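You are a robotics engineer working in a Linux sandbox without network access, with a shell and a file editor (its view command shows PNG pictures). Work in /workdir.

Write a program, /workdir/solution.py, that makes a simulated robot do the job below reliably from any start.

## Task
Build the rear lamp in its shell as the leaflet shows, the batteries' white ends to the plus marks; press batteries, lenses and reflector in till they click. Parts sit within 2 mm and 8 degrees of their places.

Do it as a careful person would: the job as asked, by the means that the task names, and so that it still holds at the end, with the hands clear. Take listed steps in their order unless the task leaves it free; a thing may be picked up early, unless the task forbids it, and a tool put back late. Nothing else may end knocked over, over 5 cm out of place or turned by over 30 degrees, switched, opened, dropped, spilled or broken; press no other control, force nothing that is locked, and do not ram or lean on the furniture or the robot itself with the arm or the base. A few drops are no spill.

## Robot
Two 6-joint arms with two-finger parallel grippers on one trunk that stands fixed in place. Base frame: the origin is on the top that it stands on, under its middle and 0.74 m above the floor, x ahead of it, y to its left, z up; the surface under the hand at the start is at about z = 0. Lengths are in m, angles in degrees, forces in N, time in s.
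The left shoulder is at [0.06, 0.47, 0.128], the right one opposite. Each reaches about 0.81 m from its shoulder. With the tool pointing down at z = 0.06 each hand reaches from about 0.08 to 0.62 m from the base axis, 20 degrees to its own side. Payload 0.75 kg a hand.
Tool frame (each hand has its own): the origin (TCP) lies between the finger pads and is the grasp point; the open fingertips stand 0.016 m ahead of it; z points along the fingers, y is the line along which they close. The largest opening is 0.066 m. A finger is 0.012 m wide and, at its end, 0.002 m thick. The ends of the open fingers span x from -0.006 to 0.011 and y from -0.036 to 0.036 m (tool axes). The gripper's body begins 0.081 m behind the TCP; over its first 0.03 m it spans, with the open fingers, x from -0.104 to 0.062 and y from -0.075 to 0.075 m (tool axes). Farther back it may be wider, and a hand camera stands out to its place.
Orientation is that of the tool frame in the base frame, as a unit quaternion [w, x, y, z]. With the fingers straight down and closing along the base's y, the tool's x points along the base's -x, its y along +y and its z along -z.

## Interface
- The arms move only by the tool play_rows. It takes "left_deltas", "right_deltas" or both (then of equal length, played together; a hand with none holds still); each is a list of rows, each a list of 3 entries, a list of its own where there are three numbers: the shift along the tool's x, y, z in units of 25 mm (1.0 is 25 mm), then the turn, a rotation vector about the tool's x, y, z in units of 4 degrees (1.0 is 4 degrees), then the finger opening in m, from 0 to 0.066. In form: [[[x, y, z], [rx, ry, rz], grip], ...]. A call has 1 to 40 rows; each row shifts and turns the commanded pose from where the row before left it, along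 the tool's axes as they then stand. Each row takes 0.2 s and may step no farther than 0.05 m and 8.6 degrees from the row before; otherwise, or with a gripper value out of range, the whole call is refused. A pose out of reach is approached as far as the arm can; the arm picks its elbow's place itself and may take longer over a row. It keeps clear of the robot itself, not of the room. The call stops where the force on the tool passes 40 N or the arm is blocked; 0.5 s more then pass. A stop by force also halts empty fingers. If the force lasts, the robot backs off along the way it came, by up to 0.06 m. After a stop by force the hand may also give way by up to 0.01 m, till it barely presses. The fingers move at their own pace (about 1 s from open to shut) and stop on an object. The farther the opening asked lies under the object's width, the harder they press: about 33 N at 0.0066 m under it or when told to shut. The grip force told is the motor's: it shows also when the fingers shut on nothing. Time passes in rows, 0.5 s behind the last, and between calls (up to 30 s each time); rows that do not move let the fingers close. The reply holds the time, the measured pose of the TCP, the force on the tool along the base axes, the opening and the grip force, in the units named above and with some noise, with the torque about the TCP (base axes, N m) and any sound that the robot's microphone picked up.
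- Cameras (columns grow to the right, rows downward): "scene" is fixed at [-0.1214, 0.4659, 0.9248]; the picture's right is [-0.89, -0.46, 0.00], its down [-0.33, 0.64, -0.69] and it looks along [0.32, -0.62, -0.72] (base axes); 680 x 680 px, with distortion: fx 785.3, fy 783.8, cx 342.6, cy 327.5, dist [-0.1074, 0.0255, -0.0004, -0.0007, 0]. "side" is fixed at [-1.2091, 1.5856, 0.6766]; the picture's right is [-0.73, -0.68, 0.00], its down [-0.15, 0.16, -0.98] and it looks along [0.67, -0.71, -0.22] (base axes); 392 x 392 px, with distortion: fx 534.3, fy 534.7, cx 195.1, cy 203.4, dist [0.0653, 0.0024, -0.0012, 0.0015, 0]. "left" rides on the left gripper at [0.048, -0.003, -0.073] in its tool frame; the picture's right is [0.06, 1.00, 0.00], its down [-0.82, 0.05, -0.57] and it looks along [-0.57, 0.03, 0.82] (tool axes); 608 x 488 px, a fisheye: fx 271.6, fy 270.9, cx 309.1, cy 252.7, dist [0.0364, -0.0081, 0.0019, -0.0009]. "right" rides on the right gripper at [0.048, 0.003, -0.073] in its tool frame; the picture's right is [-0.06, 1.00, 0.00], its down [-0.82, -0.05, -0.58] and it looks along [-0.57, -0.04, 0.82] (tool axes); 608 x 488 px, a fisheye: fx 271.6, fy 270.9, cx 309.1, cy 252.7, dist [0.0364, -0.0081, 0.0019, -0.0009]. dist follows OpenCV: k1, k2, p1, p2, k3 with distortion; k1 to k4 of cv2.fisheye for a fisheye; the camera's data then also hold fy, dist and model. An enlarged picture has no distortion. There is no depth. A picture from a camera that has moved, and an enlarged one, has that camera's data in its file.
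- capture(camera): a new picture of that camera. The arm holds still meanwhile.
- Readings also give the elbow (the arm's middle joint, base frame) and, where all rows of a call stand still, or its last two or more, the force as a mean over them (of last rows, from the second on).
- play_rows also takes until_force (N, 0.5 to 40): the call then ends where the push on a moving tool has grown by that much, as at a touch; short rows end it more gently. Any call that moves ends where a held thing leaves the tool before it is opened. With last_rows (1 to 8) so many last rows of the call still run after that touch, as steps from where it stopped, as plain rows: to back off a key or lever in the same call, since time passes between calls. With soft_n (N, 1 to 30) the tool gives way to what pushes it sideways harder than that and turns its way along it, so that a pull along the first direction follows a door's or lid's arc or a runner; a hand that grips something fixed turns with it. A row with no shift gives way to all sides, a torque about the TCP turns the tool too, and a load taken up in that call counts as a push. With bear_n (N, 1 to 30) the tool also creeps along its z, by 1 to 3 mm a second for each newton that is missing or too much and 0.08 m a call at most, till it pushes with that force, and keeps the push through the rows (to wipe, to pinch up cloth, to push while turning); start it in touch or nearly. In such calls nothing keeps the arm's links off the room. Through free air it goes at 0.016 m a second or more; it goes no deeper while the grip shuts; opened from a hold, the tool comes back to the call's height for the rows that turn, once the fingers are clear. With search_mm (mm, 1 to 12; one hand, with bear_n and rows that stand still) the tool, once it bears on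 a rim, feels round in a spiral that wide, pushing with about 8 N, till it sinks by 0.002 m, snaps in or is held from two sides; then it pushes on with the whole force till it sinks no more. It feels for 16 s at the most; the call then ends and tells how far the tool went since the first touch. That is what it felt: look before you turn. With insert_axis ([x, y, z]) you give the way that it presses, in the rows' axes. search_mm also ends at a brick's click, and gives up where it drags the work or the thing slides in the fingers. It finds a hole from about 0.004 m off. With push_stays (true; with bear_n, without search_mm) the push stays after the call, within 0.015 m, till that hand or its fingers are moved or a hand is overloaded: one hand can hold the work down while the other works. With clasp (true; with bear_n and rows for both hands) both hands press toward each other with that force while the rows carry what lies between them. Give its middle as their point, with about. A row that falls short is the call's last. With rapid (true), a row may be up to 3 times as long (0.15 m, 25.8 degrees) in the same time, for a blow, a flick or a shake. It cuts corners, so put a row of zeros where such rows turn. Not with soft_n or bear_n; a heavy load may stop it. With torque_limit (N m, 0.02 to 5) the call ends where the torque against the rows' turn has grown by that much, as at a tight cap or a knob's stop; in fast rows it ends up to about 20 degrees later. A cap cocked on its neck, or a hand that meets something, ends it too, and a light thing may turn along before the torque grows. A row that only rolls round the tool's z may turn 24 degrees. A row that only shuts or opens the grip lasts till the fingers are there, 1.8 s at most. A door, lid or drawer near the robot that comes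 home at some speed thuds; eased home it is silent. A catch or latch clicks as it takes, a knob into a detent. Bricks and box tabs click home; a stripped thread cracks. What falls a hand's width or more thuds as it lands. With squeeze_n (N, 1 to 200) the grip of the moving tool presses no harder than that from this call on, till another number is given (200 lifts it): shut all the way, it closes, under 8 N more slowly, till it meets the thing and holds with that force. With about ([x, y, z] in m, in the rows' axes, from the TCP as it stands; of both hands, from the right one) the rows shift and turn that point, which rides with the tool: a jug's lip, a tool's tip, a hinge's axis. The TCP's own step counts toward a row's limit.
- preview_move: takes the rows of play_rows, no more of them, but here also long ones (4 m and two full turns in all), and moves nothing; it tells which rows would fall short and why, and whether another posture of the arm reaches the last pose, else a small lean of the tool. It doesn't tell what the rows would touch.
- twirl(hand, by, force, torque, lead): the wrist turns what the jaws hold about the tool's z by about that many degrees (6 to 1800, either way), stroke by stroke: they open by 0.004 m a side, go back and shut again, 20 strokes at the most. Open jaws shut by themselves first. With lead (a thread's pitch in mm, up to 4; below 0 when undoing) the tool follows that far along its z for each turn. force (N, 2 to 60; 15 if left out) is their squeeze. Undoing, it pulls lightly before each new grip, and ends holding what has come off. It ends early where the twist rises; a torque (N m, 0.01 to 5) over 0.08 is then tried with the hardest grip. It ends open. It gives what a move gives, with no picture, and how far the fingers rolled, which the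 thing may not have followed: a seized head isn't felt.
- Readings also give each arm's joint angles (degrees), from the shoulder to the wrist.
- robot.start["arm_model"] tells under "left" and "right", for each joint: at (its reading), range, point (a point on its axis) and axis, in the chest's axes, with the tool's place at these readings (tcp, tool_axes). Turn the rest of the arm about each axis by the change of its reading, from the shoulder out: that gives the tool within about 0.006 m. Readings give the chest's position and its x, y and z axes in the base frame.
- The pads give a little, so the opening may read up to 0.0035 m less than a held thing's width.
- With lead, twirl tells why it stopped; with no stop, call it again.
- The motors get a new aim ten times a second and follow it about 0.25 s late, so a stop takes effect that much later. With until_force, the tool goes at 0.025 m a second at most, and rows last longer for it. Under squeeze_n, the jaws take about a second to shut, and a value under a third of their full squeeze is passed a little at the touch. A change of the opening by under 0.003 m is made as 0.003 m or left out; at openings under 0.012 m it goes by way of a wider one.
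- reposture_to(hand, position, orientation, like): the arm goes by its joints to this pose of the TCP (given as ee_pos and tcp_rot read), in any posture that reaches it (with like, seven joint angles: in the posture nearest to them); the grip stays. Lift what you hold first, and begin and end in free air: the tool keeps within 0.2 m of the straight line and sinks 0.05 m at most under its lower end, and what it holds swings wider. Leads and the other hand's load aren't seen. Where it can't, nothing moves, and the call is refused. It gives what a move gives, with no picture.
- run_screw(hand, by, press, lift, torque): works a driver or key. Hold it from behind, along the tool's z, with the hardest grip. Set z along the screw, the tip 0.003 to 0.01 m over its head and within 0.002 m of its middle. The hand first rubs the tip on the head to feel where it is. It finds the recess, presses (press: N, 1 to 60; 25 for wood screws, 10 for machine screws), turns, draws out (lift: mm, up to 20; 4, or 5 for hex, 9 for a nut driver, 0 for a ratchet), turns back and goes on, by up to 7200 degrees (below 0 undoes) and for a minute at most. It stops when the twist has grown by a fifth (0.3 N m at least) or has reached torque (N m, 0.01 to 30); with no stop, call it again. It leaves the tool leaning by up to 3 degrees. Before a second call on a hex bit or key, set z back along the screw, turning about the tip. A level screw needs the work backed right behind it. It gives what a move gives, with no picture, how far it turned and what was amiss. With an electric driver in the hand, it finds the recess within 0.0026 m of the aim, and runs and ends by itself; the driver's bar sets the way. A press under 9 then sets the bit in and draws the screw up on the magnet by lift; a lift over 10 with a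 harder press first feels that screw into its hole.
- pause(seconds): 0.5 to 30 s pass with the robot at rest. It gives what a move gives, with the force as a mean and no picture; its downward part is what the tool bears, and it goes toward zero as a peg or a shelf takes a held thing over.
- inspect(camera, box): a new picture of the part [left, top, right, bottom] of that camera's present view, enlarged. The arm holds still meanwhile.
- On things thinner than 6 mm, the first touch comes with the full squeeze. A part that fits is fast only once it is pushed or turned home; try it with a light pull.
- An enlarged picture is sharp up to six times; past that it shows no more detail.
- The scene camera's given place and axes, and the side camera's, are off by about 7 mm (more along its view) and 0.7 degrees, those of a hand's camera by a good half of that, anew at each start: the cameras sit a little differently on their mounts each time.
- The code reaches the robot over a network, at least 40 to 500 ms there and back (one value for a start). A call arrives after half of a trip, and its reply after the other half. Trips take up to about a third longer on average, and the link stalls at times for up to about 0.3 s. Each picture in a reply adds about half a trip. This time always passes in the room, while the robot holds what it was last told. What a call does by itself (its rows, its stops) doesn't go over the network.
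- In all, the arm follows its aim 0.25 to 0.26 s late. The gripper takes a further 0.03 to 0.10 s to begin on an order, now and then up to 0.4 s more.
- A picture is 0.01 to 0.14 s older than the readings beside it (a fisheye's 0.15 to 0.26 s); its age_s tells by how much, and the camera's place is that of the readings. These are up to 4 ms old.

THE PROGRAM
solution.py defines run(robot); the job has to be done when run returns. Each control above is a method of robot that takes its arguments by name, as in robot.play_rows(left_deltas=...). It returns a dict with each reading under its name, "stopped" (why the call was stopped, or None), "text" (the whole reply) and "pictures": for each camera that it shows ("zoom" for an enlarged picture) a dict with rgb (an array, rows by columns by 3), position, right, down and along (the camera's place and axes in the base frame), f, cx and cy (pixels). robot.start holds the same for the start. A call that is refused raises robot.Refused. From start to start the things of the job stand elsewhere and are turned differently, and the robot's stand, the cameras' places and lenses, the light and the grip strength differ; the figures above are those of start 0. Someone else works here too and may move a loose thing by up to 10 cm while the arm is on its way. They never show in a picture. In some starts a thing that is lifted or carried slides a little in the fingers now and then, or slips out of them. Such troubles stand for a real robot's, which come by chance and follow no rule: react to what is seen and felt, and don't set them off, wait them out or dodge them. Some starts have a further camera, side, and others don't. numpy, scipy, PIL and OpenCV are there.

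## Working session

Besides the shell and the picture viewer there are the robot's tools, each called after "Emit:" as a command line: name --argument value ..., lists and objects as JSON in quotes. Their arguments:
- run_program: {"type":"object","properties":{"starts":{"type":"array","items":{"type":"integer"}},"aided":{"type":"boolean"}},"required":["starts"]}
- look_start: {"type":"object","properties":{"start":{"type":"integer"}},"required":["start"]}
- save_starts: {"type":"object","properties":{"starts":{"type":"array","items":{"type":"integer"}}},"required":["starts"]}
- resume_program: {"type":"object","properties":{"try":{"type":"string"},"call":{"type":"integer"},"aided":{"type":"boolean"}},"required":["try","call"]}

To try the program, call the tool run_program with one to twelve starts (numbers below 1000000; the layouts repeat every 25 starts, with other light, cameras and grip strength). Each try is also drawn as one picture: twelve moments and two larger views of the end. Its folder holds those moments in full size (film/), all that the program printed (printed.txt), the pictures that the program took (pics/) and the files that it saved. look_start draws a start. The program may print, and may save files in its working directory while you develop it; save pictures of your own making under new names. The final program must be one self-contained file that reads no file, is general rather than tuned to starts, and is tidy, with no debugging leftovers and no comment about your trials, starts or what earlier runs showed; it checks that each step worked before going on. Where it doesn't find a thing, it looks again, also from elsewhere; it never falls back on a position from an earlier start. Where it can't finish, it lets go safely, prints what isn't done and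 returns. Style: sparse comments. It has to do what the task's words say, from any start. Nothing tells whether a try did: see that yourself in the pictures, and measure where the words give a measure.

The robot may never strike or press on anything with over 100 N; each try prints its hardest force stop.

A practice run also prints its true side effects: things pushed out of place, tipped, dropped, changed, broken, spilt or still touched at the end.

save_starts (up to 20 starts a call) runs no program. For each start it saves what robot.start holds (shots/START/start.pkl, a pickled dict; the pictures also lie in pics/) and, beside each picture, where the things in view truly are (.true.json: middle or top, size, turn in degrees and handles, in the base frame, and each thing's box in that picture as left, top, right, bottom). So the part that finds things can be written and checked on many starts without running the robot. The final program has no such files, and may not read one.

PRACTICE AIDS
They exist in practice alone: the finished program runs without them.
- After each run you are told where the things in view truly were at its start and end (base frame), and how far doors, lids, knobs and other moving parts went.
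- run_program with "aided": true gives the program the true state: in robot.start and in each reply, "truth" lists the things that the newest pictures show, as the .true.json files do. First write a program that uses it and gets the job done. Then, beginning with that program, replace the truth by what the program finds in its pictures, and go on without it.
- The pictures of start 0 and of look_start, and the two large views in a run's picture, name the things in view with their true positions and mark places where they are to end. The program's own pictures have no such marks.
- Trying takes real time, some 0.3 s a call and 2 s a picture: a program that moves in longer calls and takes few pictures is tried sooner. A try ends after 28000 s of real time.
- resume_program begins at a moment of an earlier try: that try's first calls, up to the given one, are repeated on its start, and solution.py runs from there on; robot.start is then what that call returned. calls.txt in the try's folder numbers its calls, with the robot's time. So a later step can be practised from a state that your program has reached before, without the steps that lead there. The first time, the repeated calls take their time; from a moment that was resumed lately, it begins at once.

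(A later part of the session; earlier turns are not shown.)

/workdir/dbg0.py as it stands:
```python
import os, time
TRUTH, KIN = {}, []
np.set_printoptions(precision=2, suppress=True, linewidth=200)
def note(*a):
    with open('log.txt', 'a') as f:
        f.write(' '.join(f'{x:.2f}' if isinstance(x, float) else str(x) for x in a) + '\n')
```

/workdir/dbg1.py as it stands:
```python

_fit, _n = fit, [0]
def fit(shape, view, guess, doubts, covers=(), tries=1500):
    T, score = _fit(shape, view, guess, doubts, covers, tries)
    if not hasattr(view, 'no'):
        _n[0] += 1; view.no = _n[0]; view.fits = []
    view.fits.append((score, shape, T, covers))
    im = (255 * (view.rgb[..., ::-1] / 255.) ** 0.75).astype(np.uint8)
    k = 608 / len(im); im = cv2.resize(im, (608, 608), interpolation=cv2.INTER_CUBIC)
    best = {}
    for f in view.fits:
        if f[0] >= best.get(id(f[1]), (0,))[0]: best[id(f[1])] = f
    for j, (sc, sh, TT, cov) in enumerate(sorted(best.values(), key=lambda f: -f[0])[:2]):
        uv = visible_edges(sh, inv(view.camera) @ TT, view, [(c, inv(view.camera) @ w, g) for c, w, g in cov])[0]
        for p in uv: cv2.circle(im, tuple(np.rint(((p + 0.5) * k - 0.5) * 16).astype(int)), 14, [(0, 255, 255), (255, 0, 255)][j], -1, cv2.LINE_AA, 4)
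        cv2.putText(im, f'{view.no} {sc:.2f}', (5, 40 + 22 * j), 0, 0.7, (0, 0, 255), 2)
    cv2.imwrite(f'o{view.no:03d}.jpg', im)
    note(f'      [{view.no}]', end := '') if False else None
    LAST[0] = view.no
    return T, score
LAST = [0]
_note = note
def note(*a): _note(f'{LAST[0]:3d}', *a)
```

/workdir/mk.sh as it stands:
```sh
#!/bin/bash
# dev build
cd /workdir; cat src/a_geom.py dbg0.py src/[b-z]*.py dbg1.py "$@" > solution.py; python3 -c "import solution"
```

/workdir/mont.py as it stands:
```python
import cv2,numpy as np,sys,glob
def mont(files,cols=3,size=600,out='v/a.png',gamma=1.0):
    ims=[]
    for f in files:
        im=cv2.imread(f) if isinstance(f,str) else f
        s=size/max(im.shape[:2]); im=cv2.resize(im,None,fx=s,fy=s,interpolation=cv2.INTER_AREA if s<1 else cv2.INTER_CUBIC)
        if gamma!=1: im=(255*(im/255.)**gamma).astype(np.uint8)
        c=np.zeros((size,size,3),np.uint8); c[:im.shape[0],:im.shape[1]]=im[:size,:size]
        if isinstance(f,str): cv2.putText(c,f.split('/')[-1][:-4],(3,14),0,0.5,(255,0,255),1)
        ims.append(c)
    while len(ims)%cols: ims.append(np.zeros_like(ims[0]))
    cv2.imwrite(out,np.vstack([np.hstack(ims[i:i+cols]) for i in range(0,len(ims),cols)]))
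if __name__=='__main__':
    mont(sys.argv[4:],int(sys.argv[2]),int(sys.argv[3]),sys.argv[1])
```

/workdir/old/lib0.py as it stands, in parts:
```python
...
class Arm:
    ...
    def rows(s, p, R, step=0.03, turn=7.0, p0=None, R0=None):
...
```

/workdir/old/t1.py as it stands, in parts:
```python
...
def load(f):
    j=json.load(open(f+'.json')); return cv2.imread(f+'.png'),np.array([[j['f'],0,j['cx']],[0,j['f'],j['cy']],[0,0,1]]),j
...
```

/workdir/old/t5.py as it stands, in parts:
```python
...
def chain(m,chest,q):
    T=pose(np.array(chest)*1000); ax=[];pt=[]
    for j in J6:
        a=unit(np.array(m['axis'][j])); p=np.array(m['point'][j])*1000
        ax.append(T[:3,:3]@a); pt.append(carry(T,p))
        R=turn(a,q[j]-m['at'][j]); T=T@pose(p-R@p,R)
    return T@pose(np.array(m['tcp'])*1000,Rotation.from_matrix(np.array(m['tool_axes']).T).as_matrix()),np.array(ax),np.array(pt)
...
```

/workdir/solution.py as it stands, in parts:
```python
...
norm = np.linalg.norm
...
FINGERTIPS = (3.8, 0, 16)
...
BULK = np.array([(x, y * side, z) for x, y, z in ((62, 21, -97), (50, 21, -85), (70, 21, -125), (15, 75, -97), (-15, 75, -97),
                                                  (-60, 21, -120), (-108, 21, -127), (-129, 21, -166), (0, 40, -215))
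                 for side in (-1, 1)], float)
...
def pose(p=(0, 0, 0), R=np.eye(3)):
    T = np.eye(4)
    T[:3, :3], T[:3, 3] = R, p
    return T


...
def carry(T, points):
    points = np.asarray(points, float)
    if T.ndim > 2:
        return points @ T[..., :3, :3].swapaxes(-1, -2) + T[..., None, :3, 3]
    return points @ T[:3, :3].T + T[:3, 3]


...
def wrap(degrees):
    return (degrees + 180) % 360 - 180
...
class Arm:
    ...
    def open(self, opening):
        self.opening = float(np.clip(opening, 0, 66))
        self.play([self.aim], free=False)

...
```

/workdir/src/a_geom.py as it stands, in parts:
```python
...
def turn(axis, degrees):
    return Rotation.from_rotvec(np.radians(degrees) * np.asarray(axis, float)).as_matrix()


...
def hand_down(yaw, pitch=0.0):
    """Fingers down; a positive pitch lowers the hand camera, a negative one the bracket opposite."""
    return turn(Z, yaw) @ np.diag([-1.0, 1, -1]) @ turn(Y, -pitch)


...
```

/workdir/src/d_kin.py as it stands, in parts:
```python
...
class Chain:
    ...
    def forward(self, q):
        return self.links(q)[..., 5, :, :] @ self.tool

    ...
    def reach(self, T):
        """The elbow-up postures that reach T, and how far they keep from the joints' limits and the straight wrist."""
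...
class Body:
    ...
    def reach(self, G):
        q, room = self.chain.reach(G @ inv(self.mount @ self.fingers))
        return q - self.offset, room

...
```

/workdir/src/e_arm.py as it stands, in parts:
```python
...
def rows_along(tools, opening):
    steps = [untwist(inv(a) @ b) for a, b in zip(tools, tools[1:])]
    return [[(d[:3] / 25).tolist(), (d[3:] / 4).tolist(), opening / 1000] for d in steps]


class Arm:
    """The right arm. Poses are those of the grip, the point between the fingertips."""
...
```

```bash
cd /workdir; cat > u8.py <<'E'
import pickle,re,numpy as np,collections
from solution import *
D=pickle.load(open('runs/016_start5/prev.pkl','rb'))
why=collections.Counter(); rows=[]
for c,a,yaw,pitch,z,tools,q,room,text in D:
    m=re.search(r'\(row (\d+): ([^;]*);',text)
    why[(c[0],m.group(2) if m else text[:60])]+=1
    if m:
        k=int(m.group(1))-3  # index in tools
        if k<1: continue
        T=tools[k]; G=T@pose(FINGERTIPS)
        d=norm(carry(G,BULK)[:,:2]-c,axis=1)
        ax=[norm(carry(T,(0,0,-b))[:2]-c) for b in (0,100,190)]
        rows.append((c[0],'body' in m.group(2),wrap(yaw-a),pitch,z,*ax,d.min(),d.argmin()//2,q[k,2],q[k,1],room[k]))
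print(why)
R=np.array(rows,float); np.set_printoptions(precision=0,threshold=100000)
B=R[(R[:,0]==60)&(R[:,1]==1)]; print(B[np.argsort(-B[:,8])][::2,2:])
B=R[(R[:,0]==0)&(R[:,1]==1)]; print(B[np.argsort(-B[:,8])][::3,2:])
E
python3 u8.py
```

```text
Counter({(60, "the arm would meet the robot's body"): 124, (0, "the arm would meet the robot's body"): 44, (0, 'joint 6 at its end (1 is at the shoulder)'): 2})
[[   8.  -45.   60.  130.  200.  264.  140.    0.  136.    2.   39.]
 [ -12.  -45.   60.  124.  194.  257.  132.    0.  137.    1.   40.]
 [ 123.   45.   60.  142.  190.  243.  128.    6.  140.   -1.   13.]
 [ 146.   45.  100.  130.  193.  253.  124.    6.  136.   -6.    8.]
 [-156.   45.   60.  124.  191.  253.  122.    6.  138.    1.    2.]
 [ -49.  -15.   20.  160.  178.  196.  117.    2.  150.  -12.   28.]
 [ -43.  -30.   20.  142.  182.  221.  116.    0.  146.   -3.   32.]
 [  47.  -45.  100.  118.  174.  231.  112.    0.  140.  -10.   33.]
 [  34.  -30.   60.  136.  180.  221.  111.    0.  143.  -11.   35.]
 [ 115.  -45.   20.  202.  184.  189.  110.    4.  154.   -1.   24.]
 [ -52.  -15.   20.  154.  171.  188.  108.    3.  151.  -14.   27.]
 [ -67.  -30.   20.  154.  180.  211.  108.    3.  148.   -5.   30.]
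 [ 118.  -30.   20.  196.  178.  174.  107.    4.  156.  -12.   22.]
 [ -52.    0.   20.  172.  172.  172.  106.    3.  154.  -19.   24.]
 [  48.   45.   20.  208.  169.  154.  105.    3.  161.   -6.   17.]
 [  77.  -45.   60.  148.  178.  222.  104.    3.  145.   -5.   33.]
 [-141.  -45.   20.  220.  171.  143.  104.    8.  163.   -8.   15.]
 [  81.   45.   20.  178.  181.  206.  103.    4.  150.    2.   21.]
 [-109.   30.   20.  148.  171.  201.  103.    4.  150.   -7.   23.]
 [-129.  -15.   20.  178.  163.  152.  102.    4.  158.  -22.   20.]
 [ -59.  -15.   60.  154.  169.  184.  100.    3.  148.  -22.   30.]
 [-134.  -15.   20.  172.  155.  142.  100.    4.  160.  -25.   18.]
 [ -48.   30.   20.  190.  161.  144.   97.    3.  161.  -19.   17.]
 [-132.   15.   20.  154.  172.  190.   96.    7.  151.  -13.   25.]
 [-119.  -45.   60.  190.  168.  172.   95.    4.  155.  -14.   23.]
 [ 115.   15.   60.  148.  161.  175.   94.    4.  149.  -24.   29.]
 [  67.   15.   20.  178.  170.  165.   94.    3.  156.  -19.   22.]
 [  81.   45.   60.  166.  171.  198.   93.    4.  150.   -9.   28.]
 [ -53.  -45.  100.  100.  154.  211.   92.    1.  144.  -14.   33.]
 [  74.   30.   60.  172.  166.  173.   91.    3.  152.  -21.   26.]
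 [  88.   15.   20.  166.  167.  172.   91.    4.  154.  -17.   24.]
 [ 137.   30.  100.  130.  170.  209.   91.    6.  141.  -19.   16.]
 [ -82.  -30.   60.  154.  168.  192.   90.    3.  148.  -17.   30.]
 [ 116.  -30.   60.  178.  162.  161.   89.    4.  154.  -24.   24.]
 [  51.   45.   60.  190.  156.  149.   88.    3.  159.  -19.   19.]
 [-124.    0.   60.  148.  148.  148.   86.    4.  153.  -32.   25.]
 [  -3.   15.   20.  184.  158.  135.   85.    2.  161.  -27.   16.]
 [  80.   15.   60.  160.  158.  159.   84.    3.  152.  -28.   26.]
 [ -78.   15.   60.  160.  157.  158.   82.    3.  152.  -29.   26.]
 [ -26.   30.   20.  190.  147.  112.   81.    8.  167.  -27.   11.]
 [  51.   30.   60.  172.  146.  135.   78.    3.  159.  -31.   19.]
 [ 140.    0.   60.  148.  148.  148.   75.    6.  153.  -32.   25.]
 [ -91.   30.  100.  142.  151.  172.   75.    4.  147.  -27.   31.]
 [ -90.   45.  100.  130.  148.  187.   74.    4.  148.  -19.   27.]
 [-160.   30.   20.  112.  160.  204.   73.    6.  149.   -6.    2.]
 [  22.    0.   20.  148.  148.  148.   72.    2.  158.  -24.   20.]
 [-130.   15.  100.  118.  136.  154.   69.    6.  147.  -34.   28.]
 [ -80.  -30.  100.  124.  142.  169.   66.    3.  148.  -28.   30.]
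 [-146.    0.   20.  154.  154.  154.   65.    7.  157.  -23.   21.]
 [  -8.  -15.  100.  106.  132.  155.   62.    2.  147.  -34.   31.]
 [  24.   45.   20.  202.  140.   96.   58.    8.  173.  -19.    5.]
 [ 147.    0.   60.  142.  142.  142.   57.    7.  154.  -34.   24.]
 [ -95.  -15.  100.  130.  130.  135.   55.    3.  150.  -40.   28.]
 [ -82.   15.  100.  130.  129.  132.   54.    4.  150.  -40.   28.]
 [ 111.  -30.  100.  136.  127.  134.   52.    4.  153.  -37.   25.]
 [ 113.  -15.  100.  130.  122.  120.   49.    4.  152.  -44.   26.]
 [ -32.    0.  100.  112.  112.  112.   44.    2.  152.  -47.   26.]
 [ -29.   15.  100.  124.  102.   85.   41.    2.  156.  -55.   22.]
 [  -6.   30.   60.  154.  104.   60.   35.    2.  169.  -59.    9.]
 [ 152.    0.  100.  112.  112.  112.   32.    6.  152.  -47.   23.]
 [ 158.  -15.  100.  124.  100.   80.   29.    6.  156.  -57.   22.]
 [-123.  -30.  100.  112.   94.  100.   22.    4.  157.  -47.   21.]]
[[ 115.   45.   60.   82.  129.  185.   66.    6.  130.    6.  -10.]
 [  45.  -45.  100.   52.  114.  175.   50.    0.   87.   28.   40.]
 [ 103.   45.  100.   64.  106.  161.   46.    6.  111.   13.   48.]
 [-100.  -45.   20.  106.  116.  155.   38.    3.  107.   27.   43.]
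 [  85.  -30.   60.   82.  100.  131.   33.    3.   82.   32.   36.]
 [  86.  -30.   60.   82.   99.  130.   31.    3.   91.   26.   43.]
 [  66.    0.   20.  100.  100.  100.   28.    3.   95.   25.   44.]
 [ -35.    0.   20.   82.   82.   82.   26.    0.  108.   18.   19.]
 [ 168.  -45.   20.  208.  140.   82.   24.    7.   97.   32.   36.]
 [ 176.   30.   20.   46.   96.  141.   21.    6.  119.   15.   12.]
 [ 156.   15.   60.   58.   82.  105.   19.    6.  104.   15.   34.]
 [  -2.   30.   60.  112.   62.   17.   18.    2.   88.   28.    4.]
 [  64.   45.   60.  100.   93.  127.   16.    4.  117.   15.   37.]
 [-156.   30.   60.   52.  100.  144.   13.    6.   95.   24.   46.]
 [ -17.   30.   20.  106.   60.   31.    9.    8.   83.   36.   20.]]
```

```bash
cd /workdir; cat > x3.py <<'E'

def run(robot):
    import pickle, re
    arm = Arm(robot); out = []
    centre = (60, -470)
    for rel, sign in ((0, -1), (180, 1), (30, -1), (150, 1), (90, 0)):
        line = []
        for p in (0, 10, 20, 30, 40, 50, 60) if sign else (0,):
            a = 50; u = turn(Z, a) @ X
            tools = np.array([pose(np.r_[centre, 4] + r * u, hand_down(a + rel, sign * p)) @ pose(-np.array(FINGERTIPS)) for r in np.arange(190, 50, -4)])
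            q, room = arm.chain.reach(tools)
            mid = arm.chain.forward(np.linspace(arm.q, q[0], 4)[:-1])
            r = robot.preview_move(right_deltas=rows_along(np.r_[mid, tools], 22))
            m = re.search(r'\(row (\d+): ([^;]*);', r['text'])
            line.append((p, 190 - 4 * (int(m.group(1)) - 3), m.group(2)[:9]) if m else (p, None))
            out.append((centre, a, a + rel, sign * p, 4, tools, q, room, r['text']))
        print(rel, line)
    pickle.dump(out, open('prev.pkl', 'wb'))
E
./mk.sh x3.py; python3 - <<'E'
import pickle,numpy as np,json,glob
names=('circuit board','lamp lens','reflector','side lens','battery','mirror cup','lamp button')
L=[]
for s in range(15):
    seen={}
    for f in glob.glob(f'/workdir/shots/{s}/**/*.true.json',recursive=True):
        d=json.load(open(f)); d=d if isinstance(d,list) else d.get('things',d)
        for t in d:
            if t['name'] in names: seen[(t['name'],tuple(t['centre']))]=t
    for t in seen.values():
        c=np.array(t['centre'])*1000
        L.append((round(np.hypot(c[0]-60,c[1]+470)),s,t['name'],round(np.hypot(*c[:2])),c[:2].tolist(),t['tilt']))
L.sort(); print(len(L)); print(*L[:7],sep='\n'); print(*L[-8:],sep='\n'); print(sorted(L,key=lambda l:l[3])[:4])
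E
```

```text
150
(120, 5, 'mirror cup', 400, [135.0, -376.0], 0)
(165, 8, 'reflector', 330, [108.0, -312.0], 0)
(167, 11, 'circuit board', 324, [101.0, -308.0], 0)
(187, 0, 'mirror cup', 372, [179.0, -326.0], 0)
(188, 12, 'lamp lens', 312, [115.0, -290.0], 0)
(190, 6, 'battery', 424, [218.0, -364.0], 1)
(194, 6, 'reflector', 281, [51.0, -276.0], 0)
(555, 11, 'mirror cup', 411, [409.0, -39.0], 0)
(557, 12, 'reflector', 434, [431.0, -54.0], 5)
(558, 1, 'side lens', 360, [360.0, 1.0], 76)
(597, 0, 'side lens', 476, [474.0, -40.0], 79)
(599, 10, 'mirror cup', 396, [395.0, 27.0], 0)
(615, 3, 'lamp lens', 432, [431.0, 21.0], 1)
(637, 8, 'mirror cup', 402, [396.0, 71.0], 0)
(647, 14, 'side lens', 508, [508.0, -3.0], 90)
[(430, 2, 'lamp lens', 136, [128.0, -45.0], 0), (426, 4, 'mirror cup', 137, [128.0, -49.0], 0), (426, 8, 'side lens', 140, [131.0, -50.0], 90), (449, 9, 'mirror cup', 142, [139.0, -28.0], 0)]
```

Emit:
run_program --starts '[5]'

```text
start 5: the program ran to its end; ended at 7 s after 29 calls; force stops 0; side effects: none; picture: runs/017_start5/film.png
truly, at the start (base frame, m): circuit board middle [0.229, -0.167, 0.01], turned -24.0 degrees; mirror cup middle [0.135, -0.376, 0.005], turned 42.0 degrees; mirror cup middle [0.355, -0.359, 0.009], turned 85.0 degrees; lamp button middle [0.425, -0.157, 0.01], turned 107.0 degrees; battery middle [0.239, -0.281, 0.009], turned -68.0 degrees; side lens middle [0.094, -0.117, 0.003], turned 32.0 degrees; battery middle [0.279, -0.346, 0.009], turned -88.0 degrees; side lens middle [0.4, -0.33, 0.007], turned 157.0 degrees; lamp lens middle [0.373, -0.044, 0.015], turned -53.0 degrees; reflector middle [0.394, -0.442, 0.014], turned 56.0 degrees; new jockey wheel middle [0.238, 0.355, 0.015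], turned -90.0 degrees; cage plate middle [0.44, 0.222, 0.014], turned -90.0 degrees; new jockey wheel middle [0.238, 0.27, 0.015], turned -90.0 degrees; leaflet middle [0.629, 0.25, 0.133], turned -90.0 degrees; thumb nut middle [0.277, 0.188, 0.013], turned -90.0 degrees; lamp shell middle [0.33, -0.21, 0.012], turned -90.0 degrees
truly, at the end (base frame, m): circuit board middle [0.229, -0.167, 0.01], turned -24.0 degrees; mirror cup middle [0.135, -0.376, 0.005], turned 42.0 degrees; mirror cup middle [0.355, -0.359, 0.009], turned 85.0 degrees; lamp button middle [0.425, -0.157, 0.01], turned 107.0 degrees; battery middle [0.239, -0.281, 0.009], turned -68.0 degrees; side lens middle [0.094, -0.117, 0.003], turned 32.0 degrees; battery middle [0.279, -0.346, 0.009], turned -88.0 degrees; side lens middle [0.4, -0.33, 0.007], turned 157.0 degrees; lamp lens middle [0.373, -0.044, 0.015], turned -53.0 degrees; reflector middle [0.394, -0.442, 0.014], turned 56.0 degrees; new jockey wheel middle [0.238, 0.355, 0.015], turned -90.0 degrees; cage plate middle [0.44, 0.222, 0.014], turned -90.0 degrees; new jockey wheel middle [0.238, 0.27, 0.015], turned -90.0 degrees; leaflet middle [0.629, 0.25, 0.133], turned -90.0 degrees; thumb nut middle [0.277, 0.188, 0.013], turned -90.0 degrees; lamp shell middle [0.33, -0.21, 0.012], turned -90.0 degrees
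0 [(0, 126, 'the arm w'), (10, 114, 'the arm w'), (20, 106, 'the arm w'), (30, 98, 'the arm w'), (40, 94, 'the arm w'), (50, 90, 'the arm w'), (60, 78, 'the arm w')]
180 [(0, 190, 'joint 6 a'), (10, 190, 'joint 6 a'), (20, 190, 'joint 6 a'), (30, 190, 'joint 6 a'), (40, 190, 'joint 6 a'), (50, 190, 'joint 6 a'), (60, 190, 'joint 6 a')]
30 [(0, 142, 'the arm w'), (10, 126, 'the arm w'), (20, 114, 'the arm w'), (30, 106, 'the arm w'), (40, 102, 'the arm w'), (50, 90, 'the arm w'), (60, 82, 'the arm w')]
150 [(0, 162, 'the arm w'), (10, 146, 'the arm w'), (20, 134, 'the arm w'), (30, 126, 'the arm w'), (40, 122, 'the arm w'), (50, 114, 'the arm w'), (60, 106, 'the arm w')]
90 [(0, 170, 'the arm w')]
```

```bash
cd /workdir; cat > u8.py <<'E'
import pickle,re,numpy as np
from solution import *
D=pickle.load(open('runs/016_start5/prev.pkl','rb'))+pickle.load(open('runs/017_start5/prev.pkl','rb'))
Gs=[];Q=[];C=[]
for c,a,yaw,pitch,z,tools,q,room,text in D:
    m=re.search(r'\(row (\d+): ([^;]*);',text)
    if m and 'body' in m.group(2):
        k=int(m.group(1))-3
        if k>=1: Gs.append(tools[k]@pose(FINGERTIPS)); Q.append(q[k]); C.append(c[0])
Gs=np.array(Gs);Q=np.array(Q);C=np.array(C)
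P=np.array([(0,0,0),(0,0,-50),(55,0,-95),(0,70,-105),(0,-70,-105),(-120,0,-150),(0,0,-130),(0,0,-215)],float)
def f(x,G):
    p=carry(G,P); d=np.hypot(norm(p[...,:2]-(60,-470),axis=-1),np.maximum(p[...,2]-x[0],0))
    return d-x[1:][[0,1,2,3,3,4,5,6]]
G=Gs[C==60]
best=min((least_squares(lambda x:f(x,G).min(1),np.r_[h,np.random.default_rng(i).uniform(70,130,7)],loss='soft_l1',f_scale=4) for h in (60,110,160) for i in range(8)),key=lambda r:r.cost)
print(best.x,np.percentile(best.fun,[0,5,25,50,75,95,100]),np.bincount(f(best.x,G).argmin(1)))
print(np.sort(norm(carry(Gs[C==0],P)[...,:2],axis=-1).min(1)))
E
python3 u8.py
```

```text
[ 55.4   59.17 148.3  105.62 121.74 118.44  92.59 137.24] [-36.46 -24.81  -7.22   0.57   5.97  13.94  19.74] [ 0 89  3 24 22  7  0  1]
[ 5.16  5.31 10.1  10.92 12.61 15.77 16.93 25.41 29.03 30.8  31.08 31.3  32.75 33.83 34.53 35.18 36.05 37.52 37.95 38.54 39.69 40.28 41.03 42.92 43.28 44.57 47.02 47.44 48.91 49.94 50.29 50.41 50.79
 51.68 53.6  53.93 56.54 57.7  60.69 62.61 63.   67.6  70.97 78.75]
```

```bash
cd /workdir; python3 - <<'E'
from mont import *
import pickle
d=pickle.load(open('runs/015_start7/survey.pkl','rb'))
mont([v['rgb'][...,::-1] for v in d['views']],3,520)
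print([round(v['f']) for v in d['views']],[v['camera'][:3,3].round() for v in d['views']])
for t in d['views'][4]['truth']: print(t['name'],t['size'],end='; ')
E
```

```text
[441, 437, 392, 446, 460, 448, 448, 393, 446] [array([  33., -259.,  236.]), array([  40., -135.,  272.]), array([ 113., -139.,  275.]), array([ 218., -119.,  276.]), array([ 175., -273.,  279.]), array([ 178., -356.,  275.]), array([ 339., -359.,  271.]), array([ 322., -215.,  275.]), array([ 354., -100.,  275.])]
circuit board [0.098, 0.017, 0.013]; mirror cup [0.014, 0.014, 0.01]; mirror cup [0.014, 0.014, 0.01]; lamp button [0.012, 0.012, 0.012]; battery [0.044, 0.01, 0.01]; side lens [0.006, 0.039, 0.022]; battery [0.044, 0.01, 0.01]; side lens [0.006, 0.039, 0.022]; lamp lens [0.109, 0.024, 0.022]; reflector [0.109, 0.024, 0.022]; new jockey wheel [0.048, 0.049, 0.006]; lamp shell [0.136, 0.058, 0.015]; new jockey wheel [0.048, 0.049, 0.006]; thumb nut [0.018, 0.018, 0.01]; thumb nut [0.018, 0.018, 0.01]; cage plate [0.1, 0.03, 0.003]; 
```

View /workdir/v/a.png

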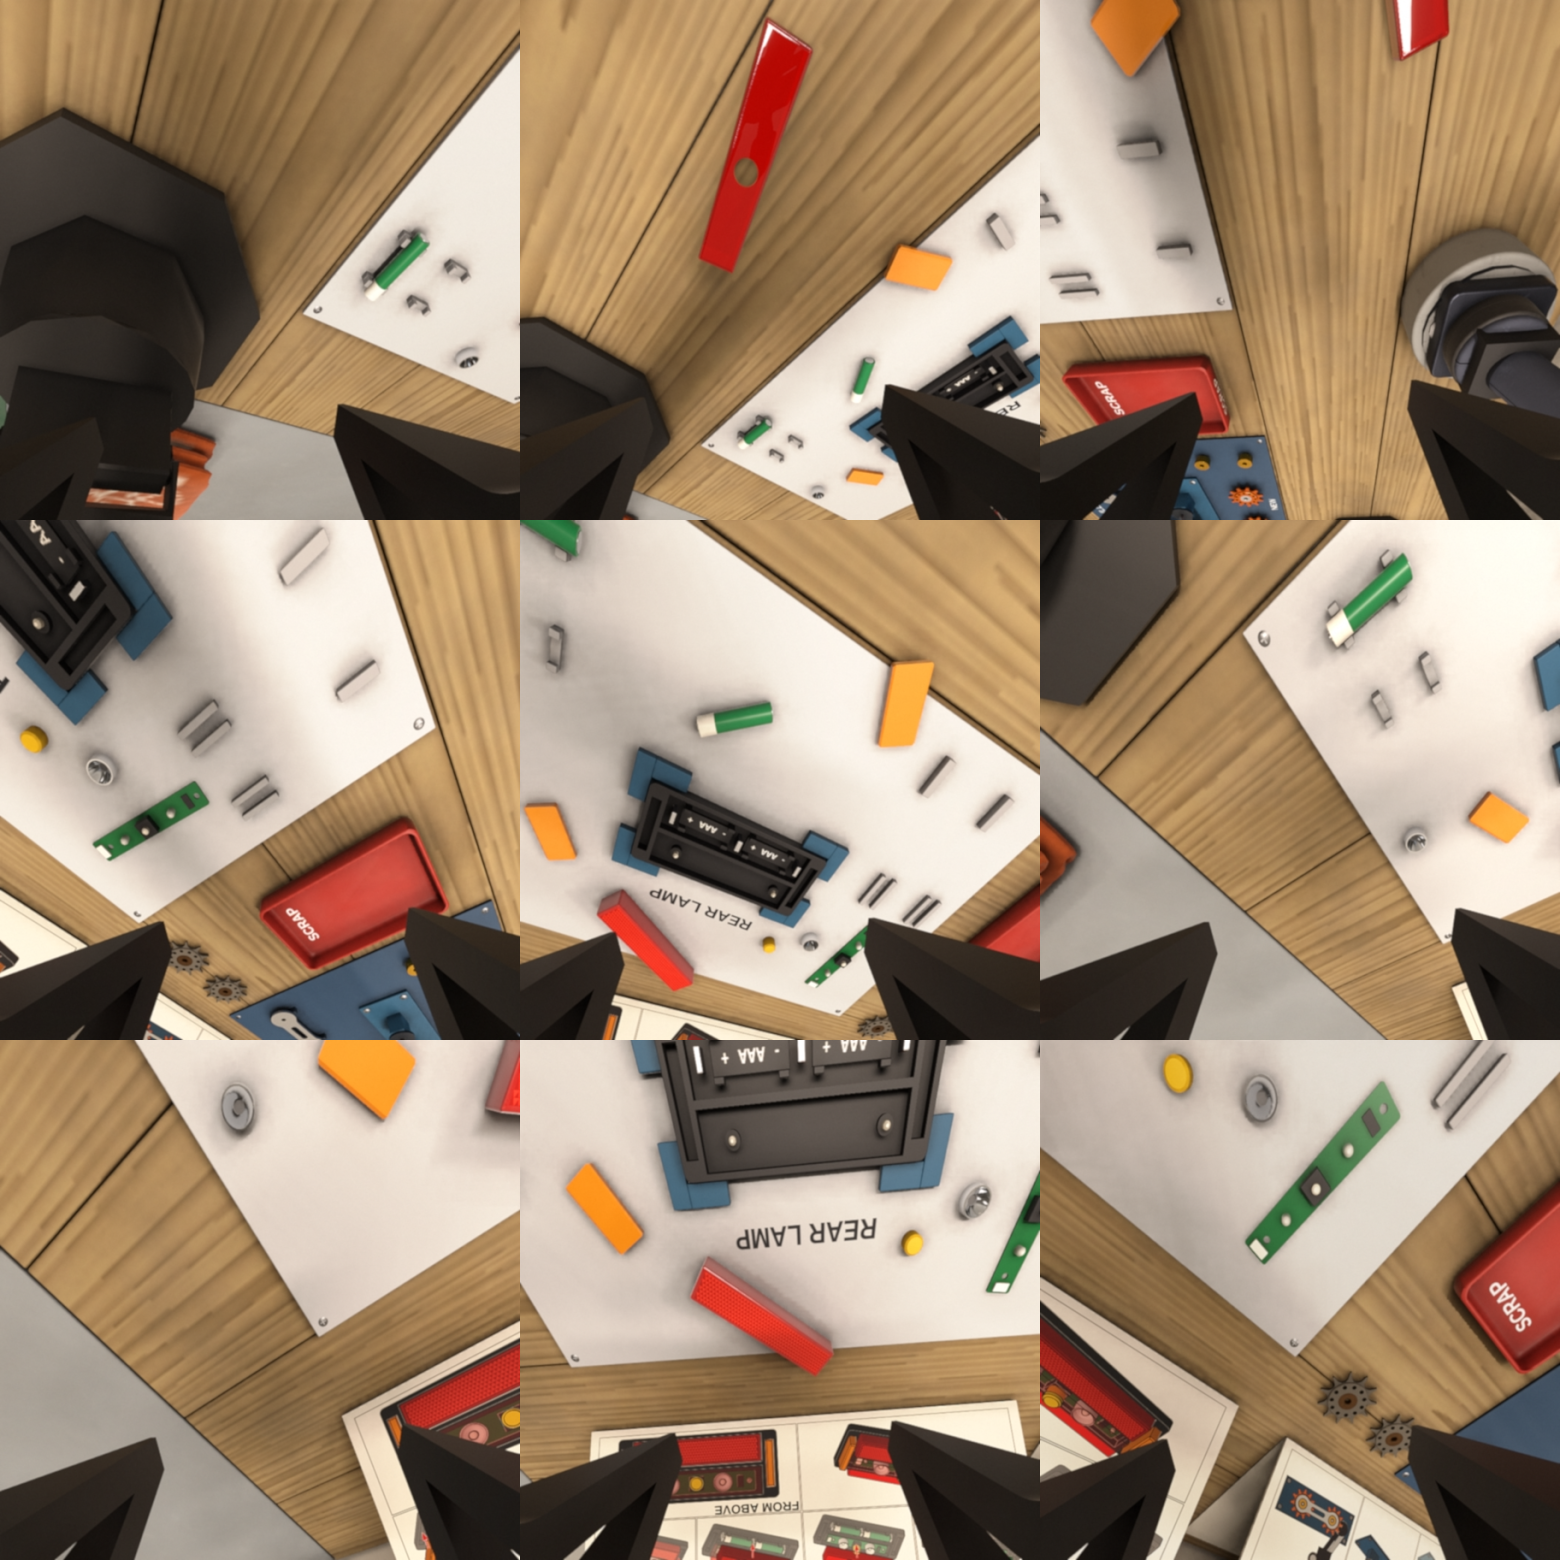

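```bash
cd /workdir; python3 - <<'E'
import pickle,numpy as np,json,glob,collections,cv2
names=('circuit board','lamp lens','reflector','side lens','battery','mirror cup','lamp button')
T=collections.defaultdict(list)
for s in range(15):
    seen={}
    for f in glob.glob(f'/workdir/shots/{s}/**/*.true.json',recursive=True):
        d=json.load(open(f)); d=d if isinstance(d,list) else d.get('things',d)
        for t in d:
            if t['name'] in names: seen[(t['name'],tuple(t['centre']))]=t
    for t in seen.values(): T[t['name']].append(t['tilt'])
for k,v in T.items(): print(k,sorted(collections.Counter(v).items()))
from mont import mont
mont([glob.glob(f'shots/{s}/pics/*_right.png')[0] for s in range(15)],5,380)
E
```

```text
circuit board [(0, 11), (4, 1), (7, 2), (11, 1)]
mirror cup [(0, 29), (19, 1)]
lamp button [(0, 14), (90, 1)]
battery [(0, 29), (1, 1)]
side lens [(76, 1), (79, 1), (90, 28)]
lamp lens [(0, 13), (1, 1), (4, 1)]
reflector [(0, 10), (2, 2), (3, 2), (5, 1)]
```

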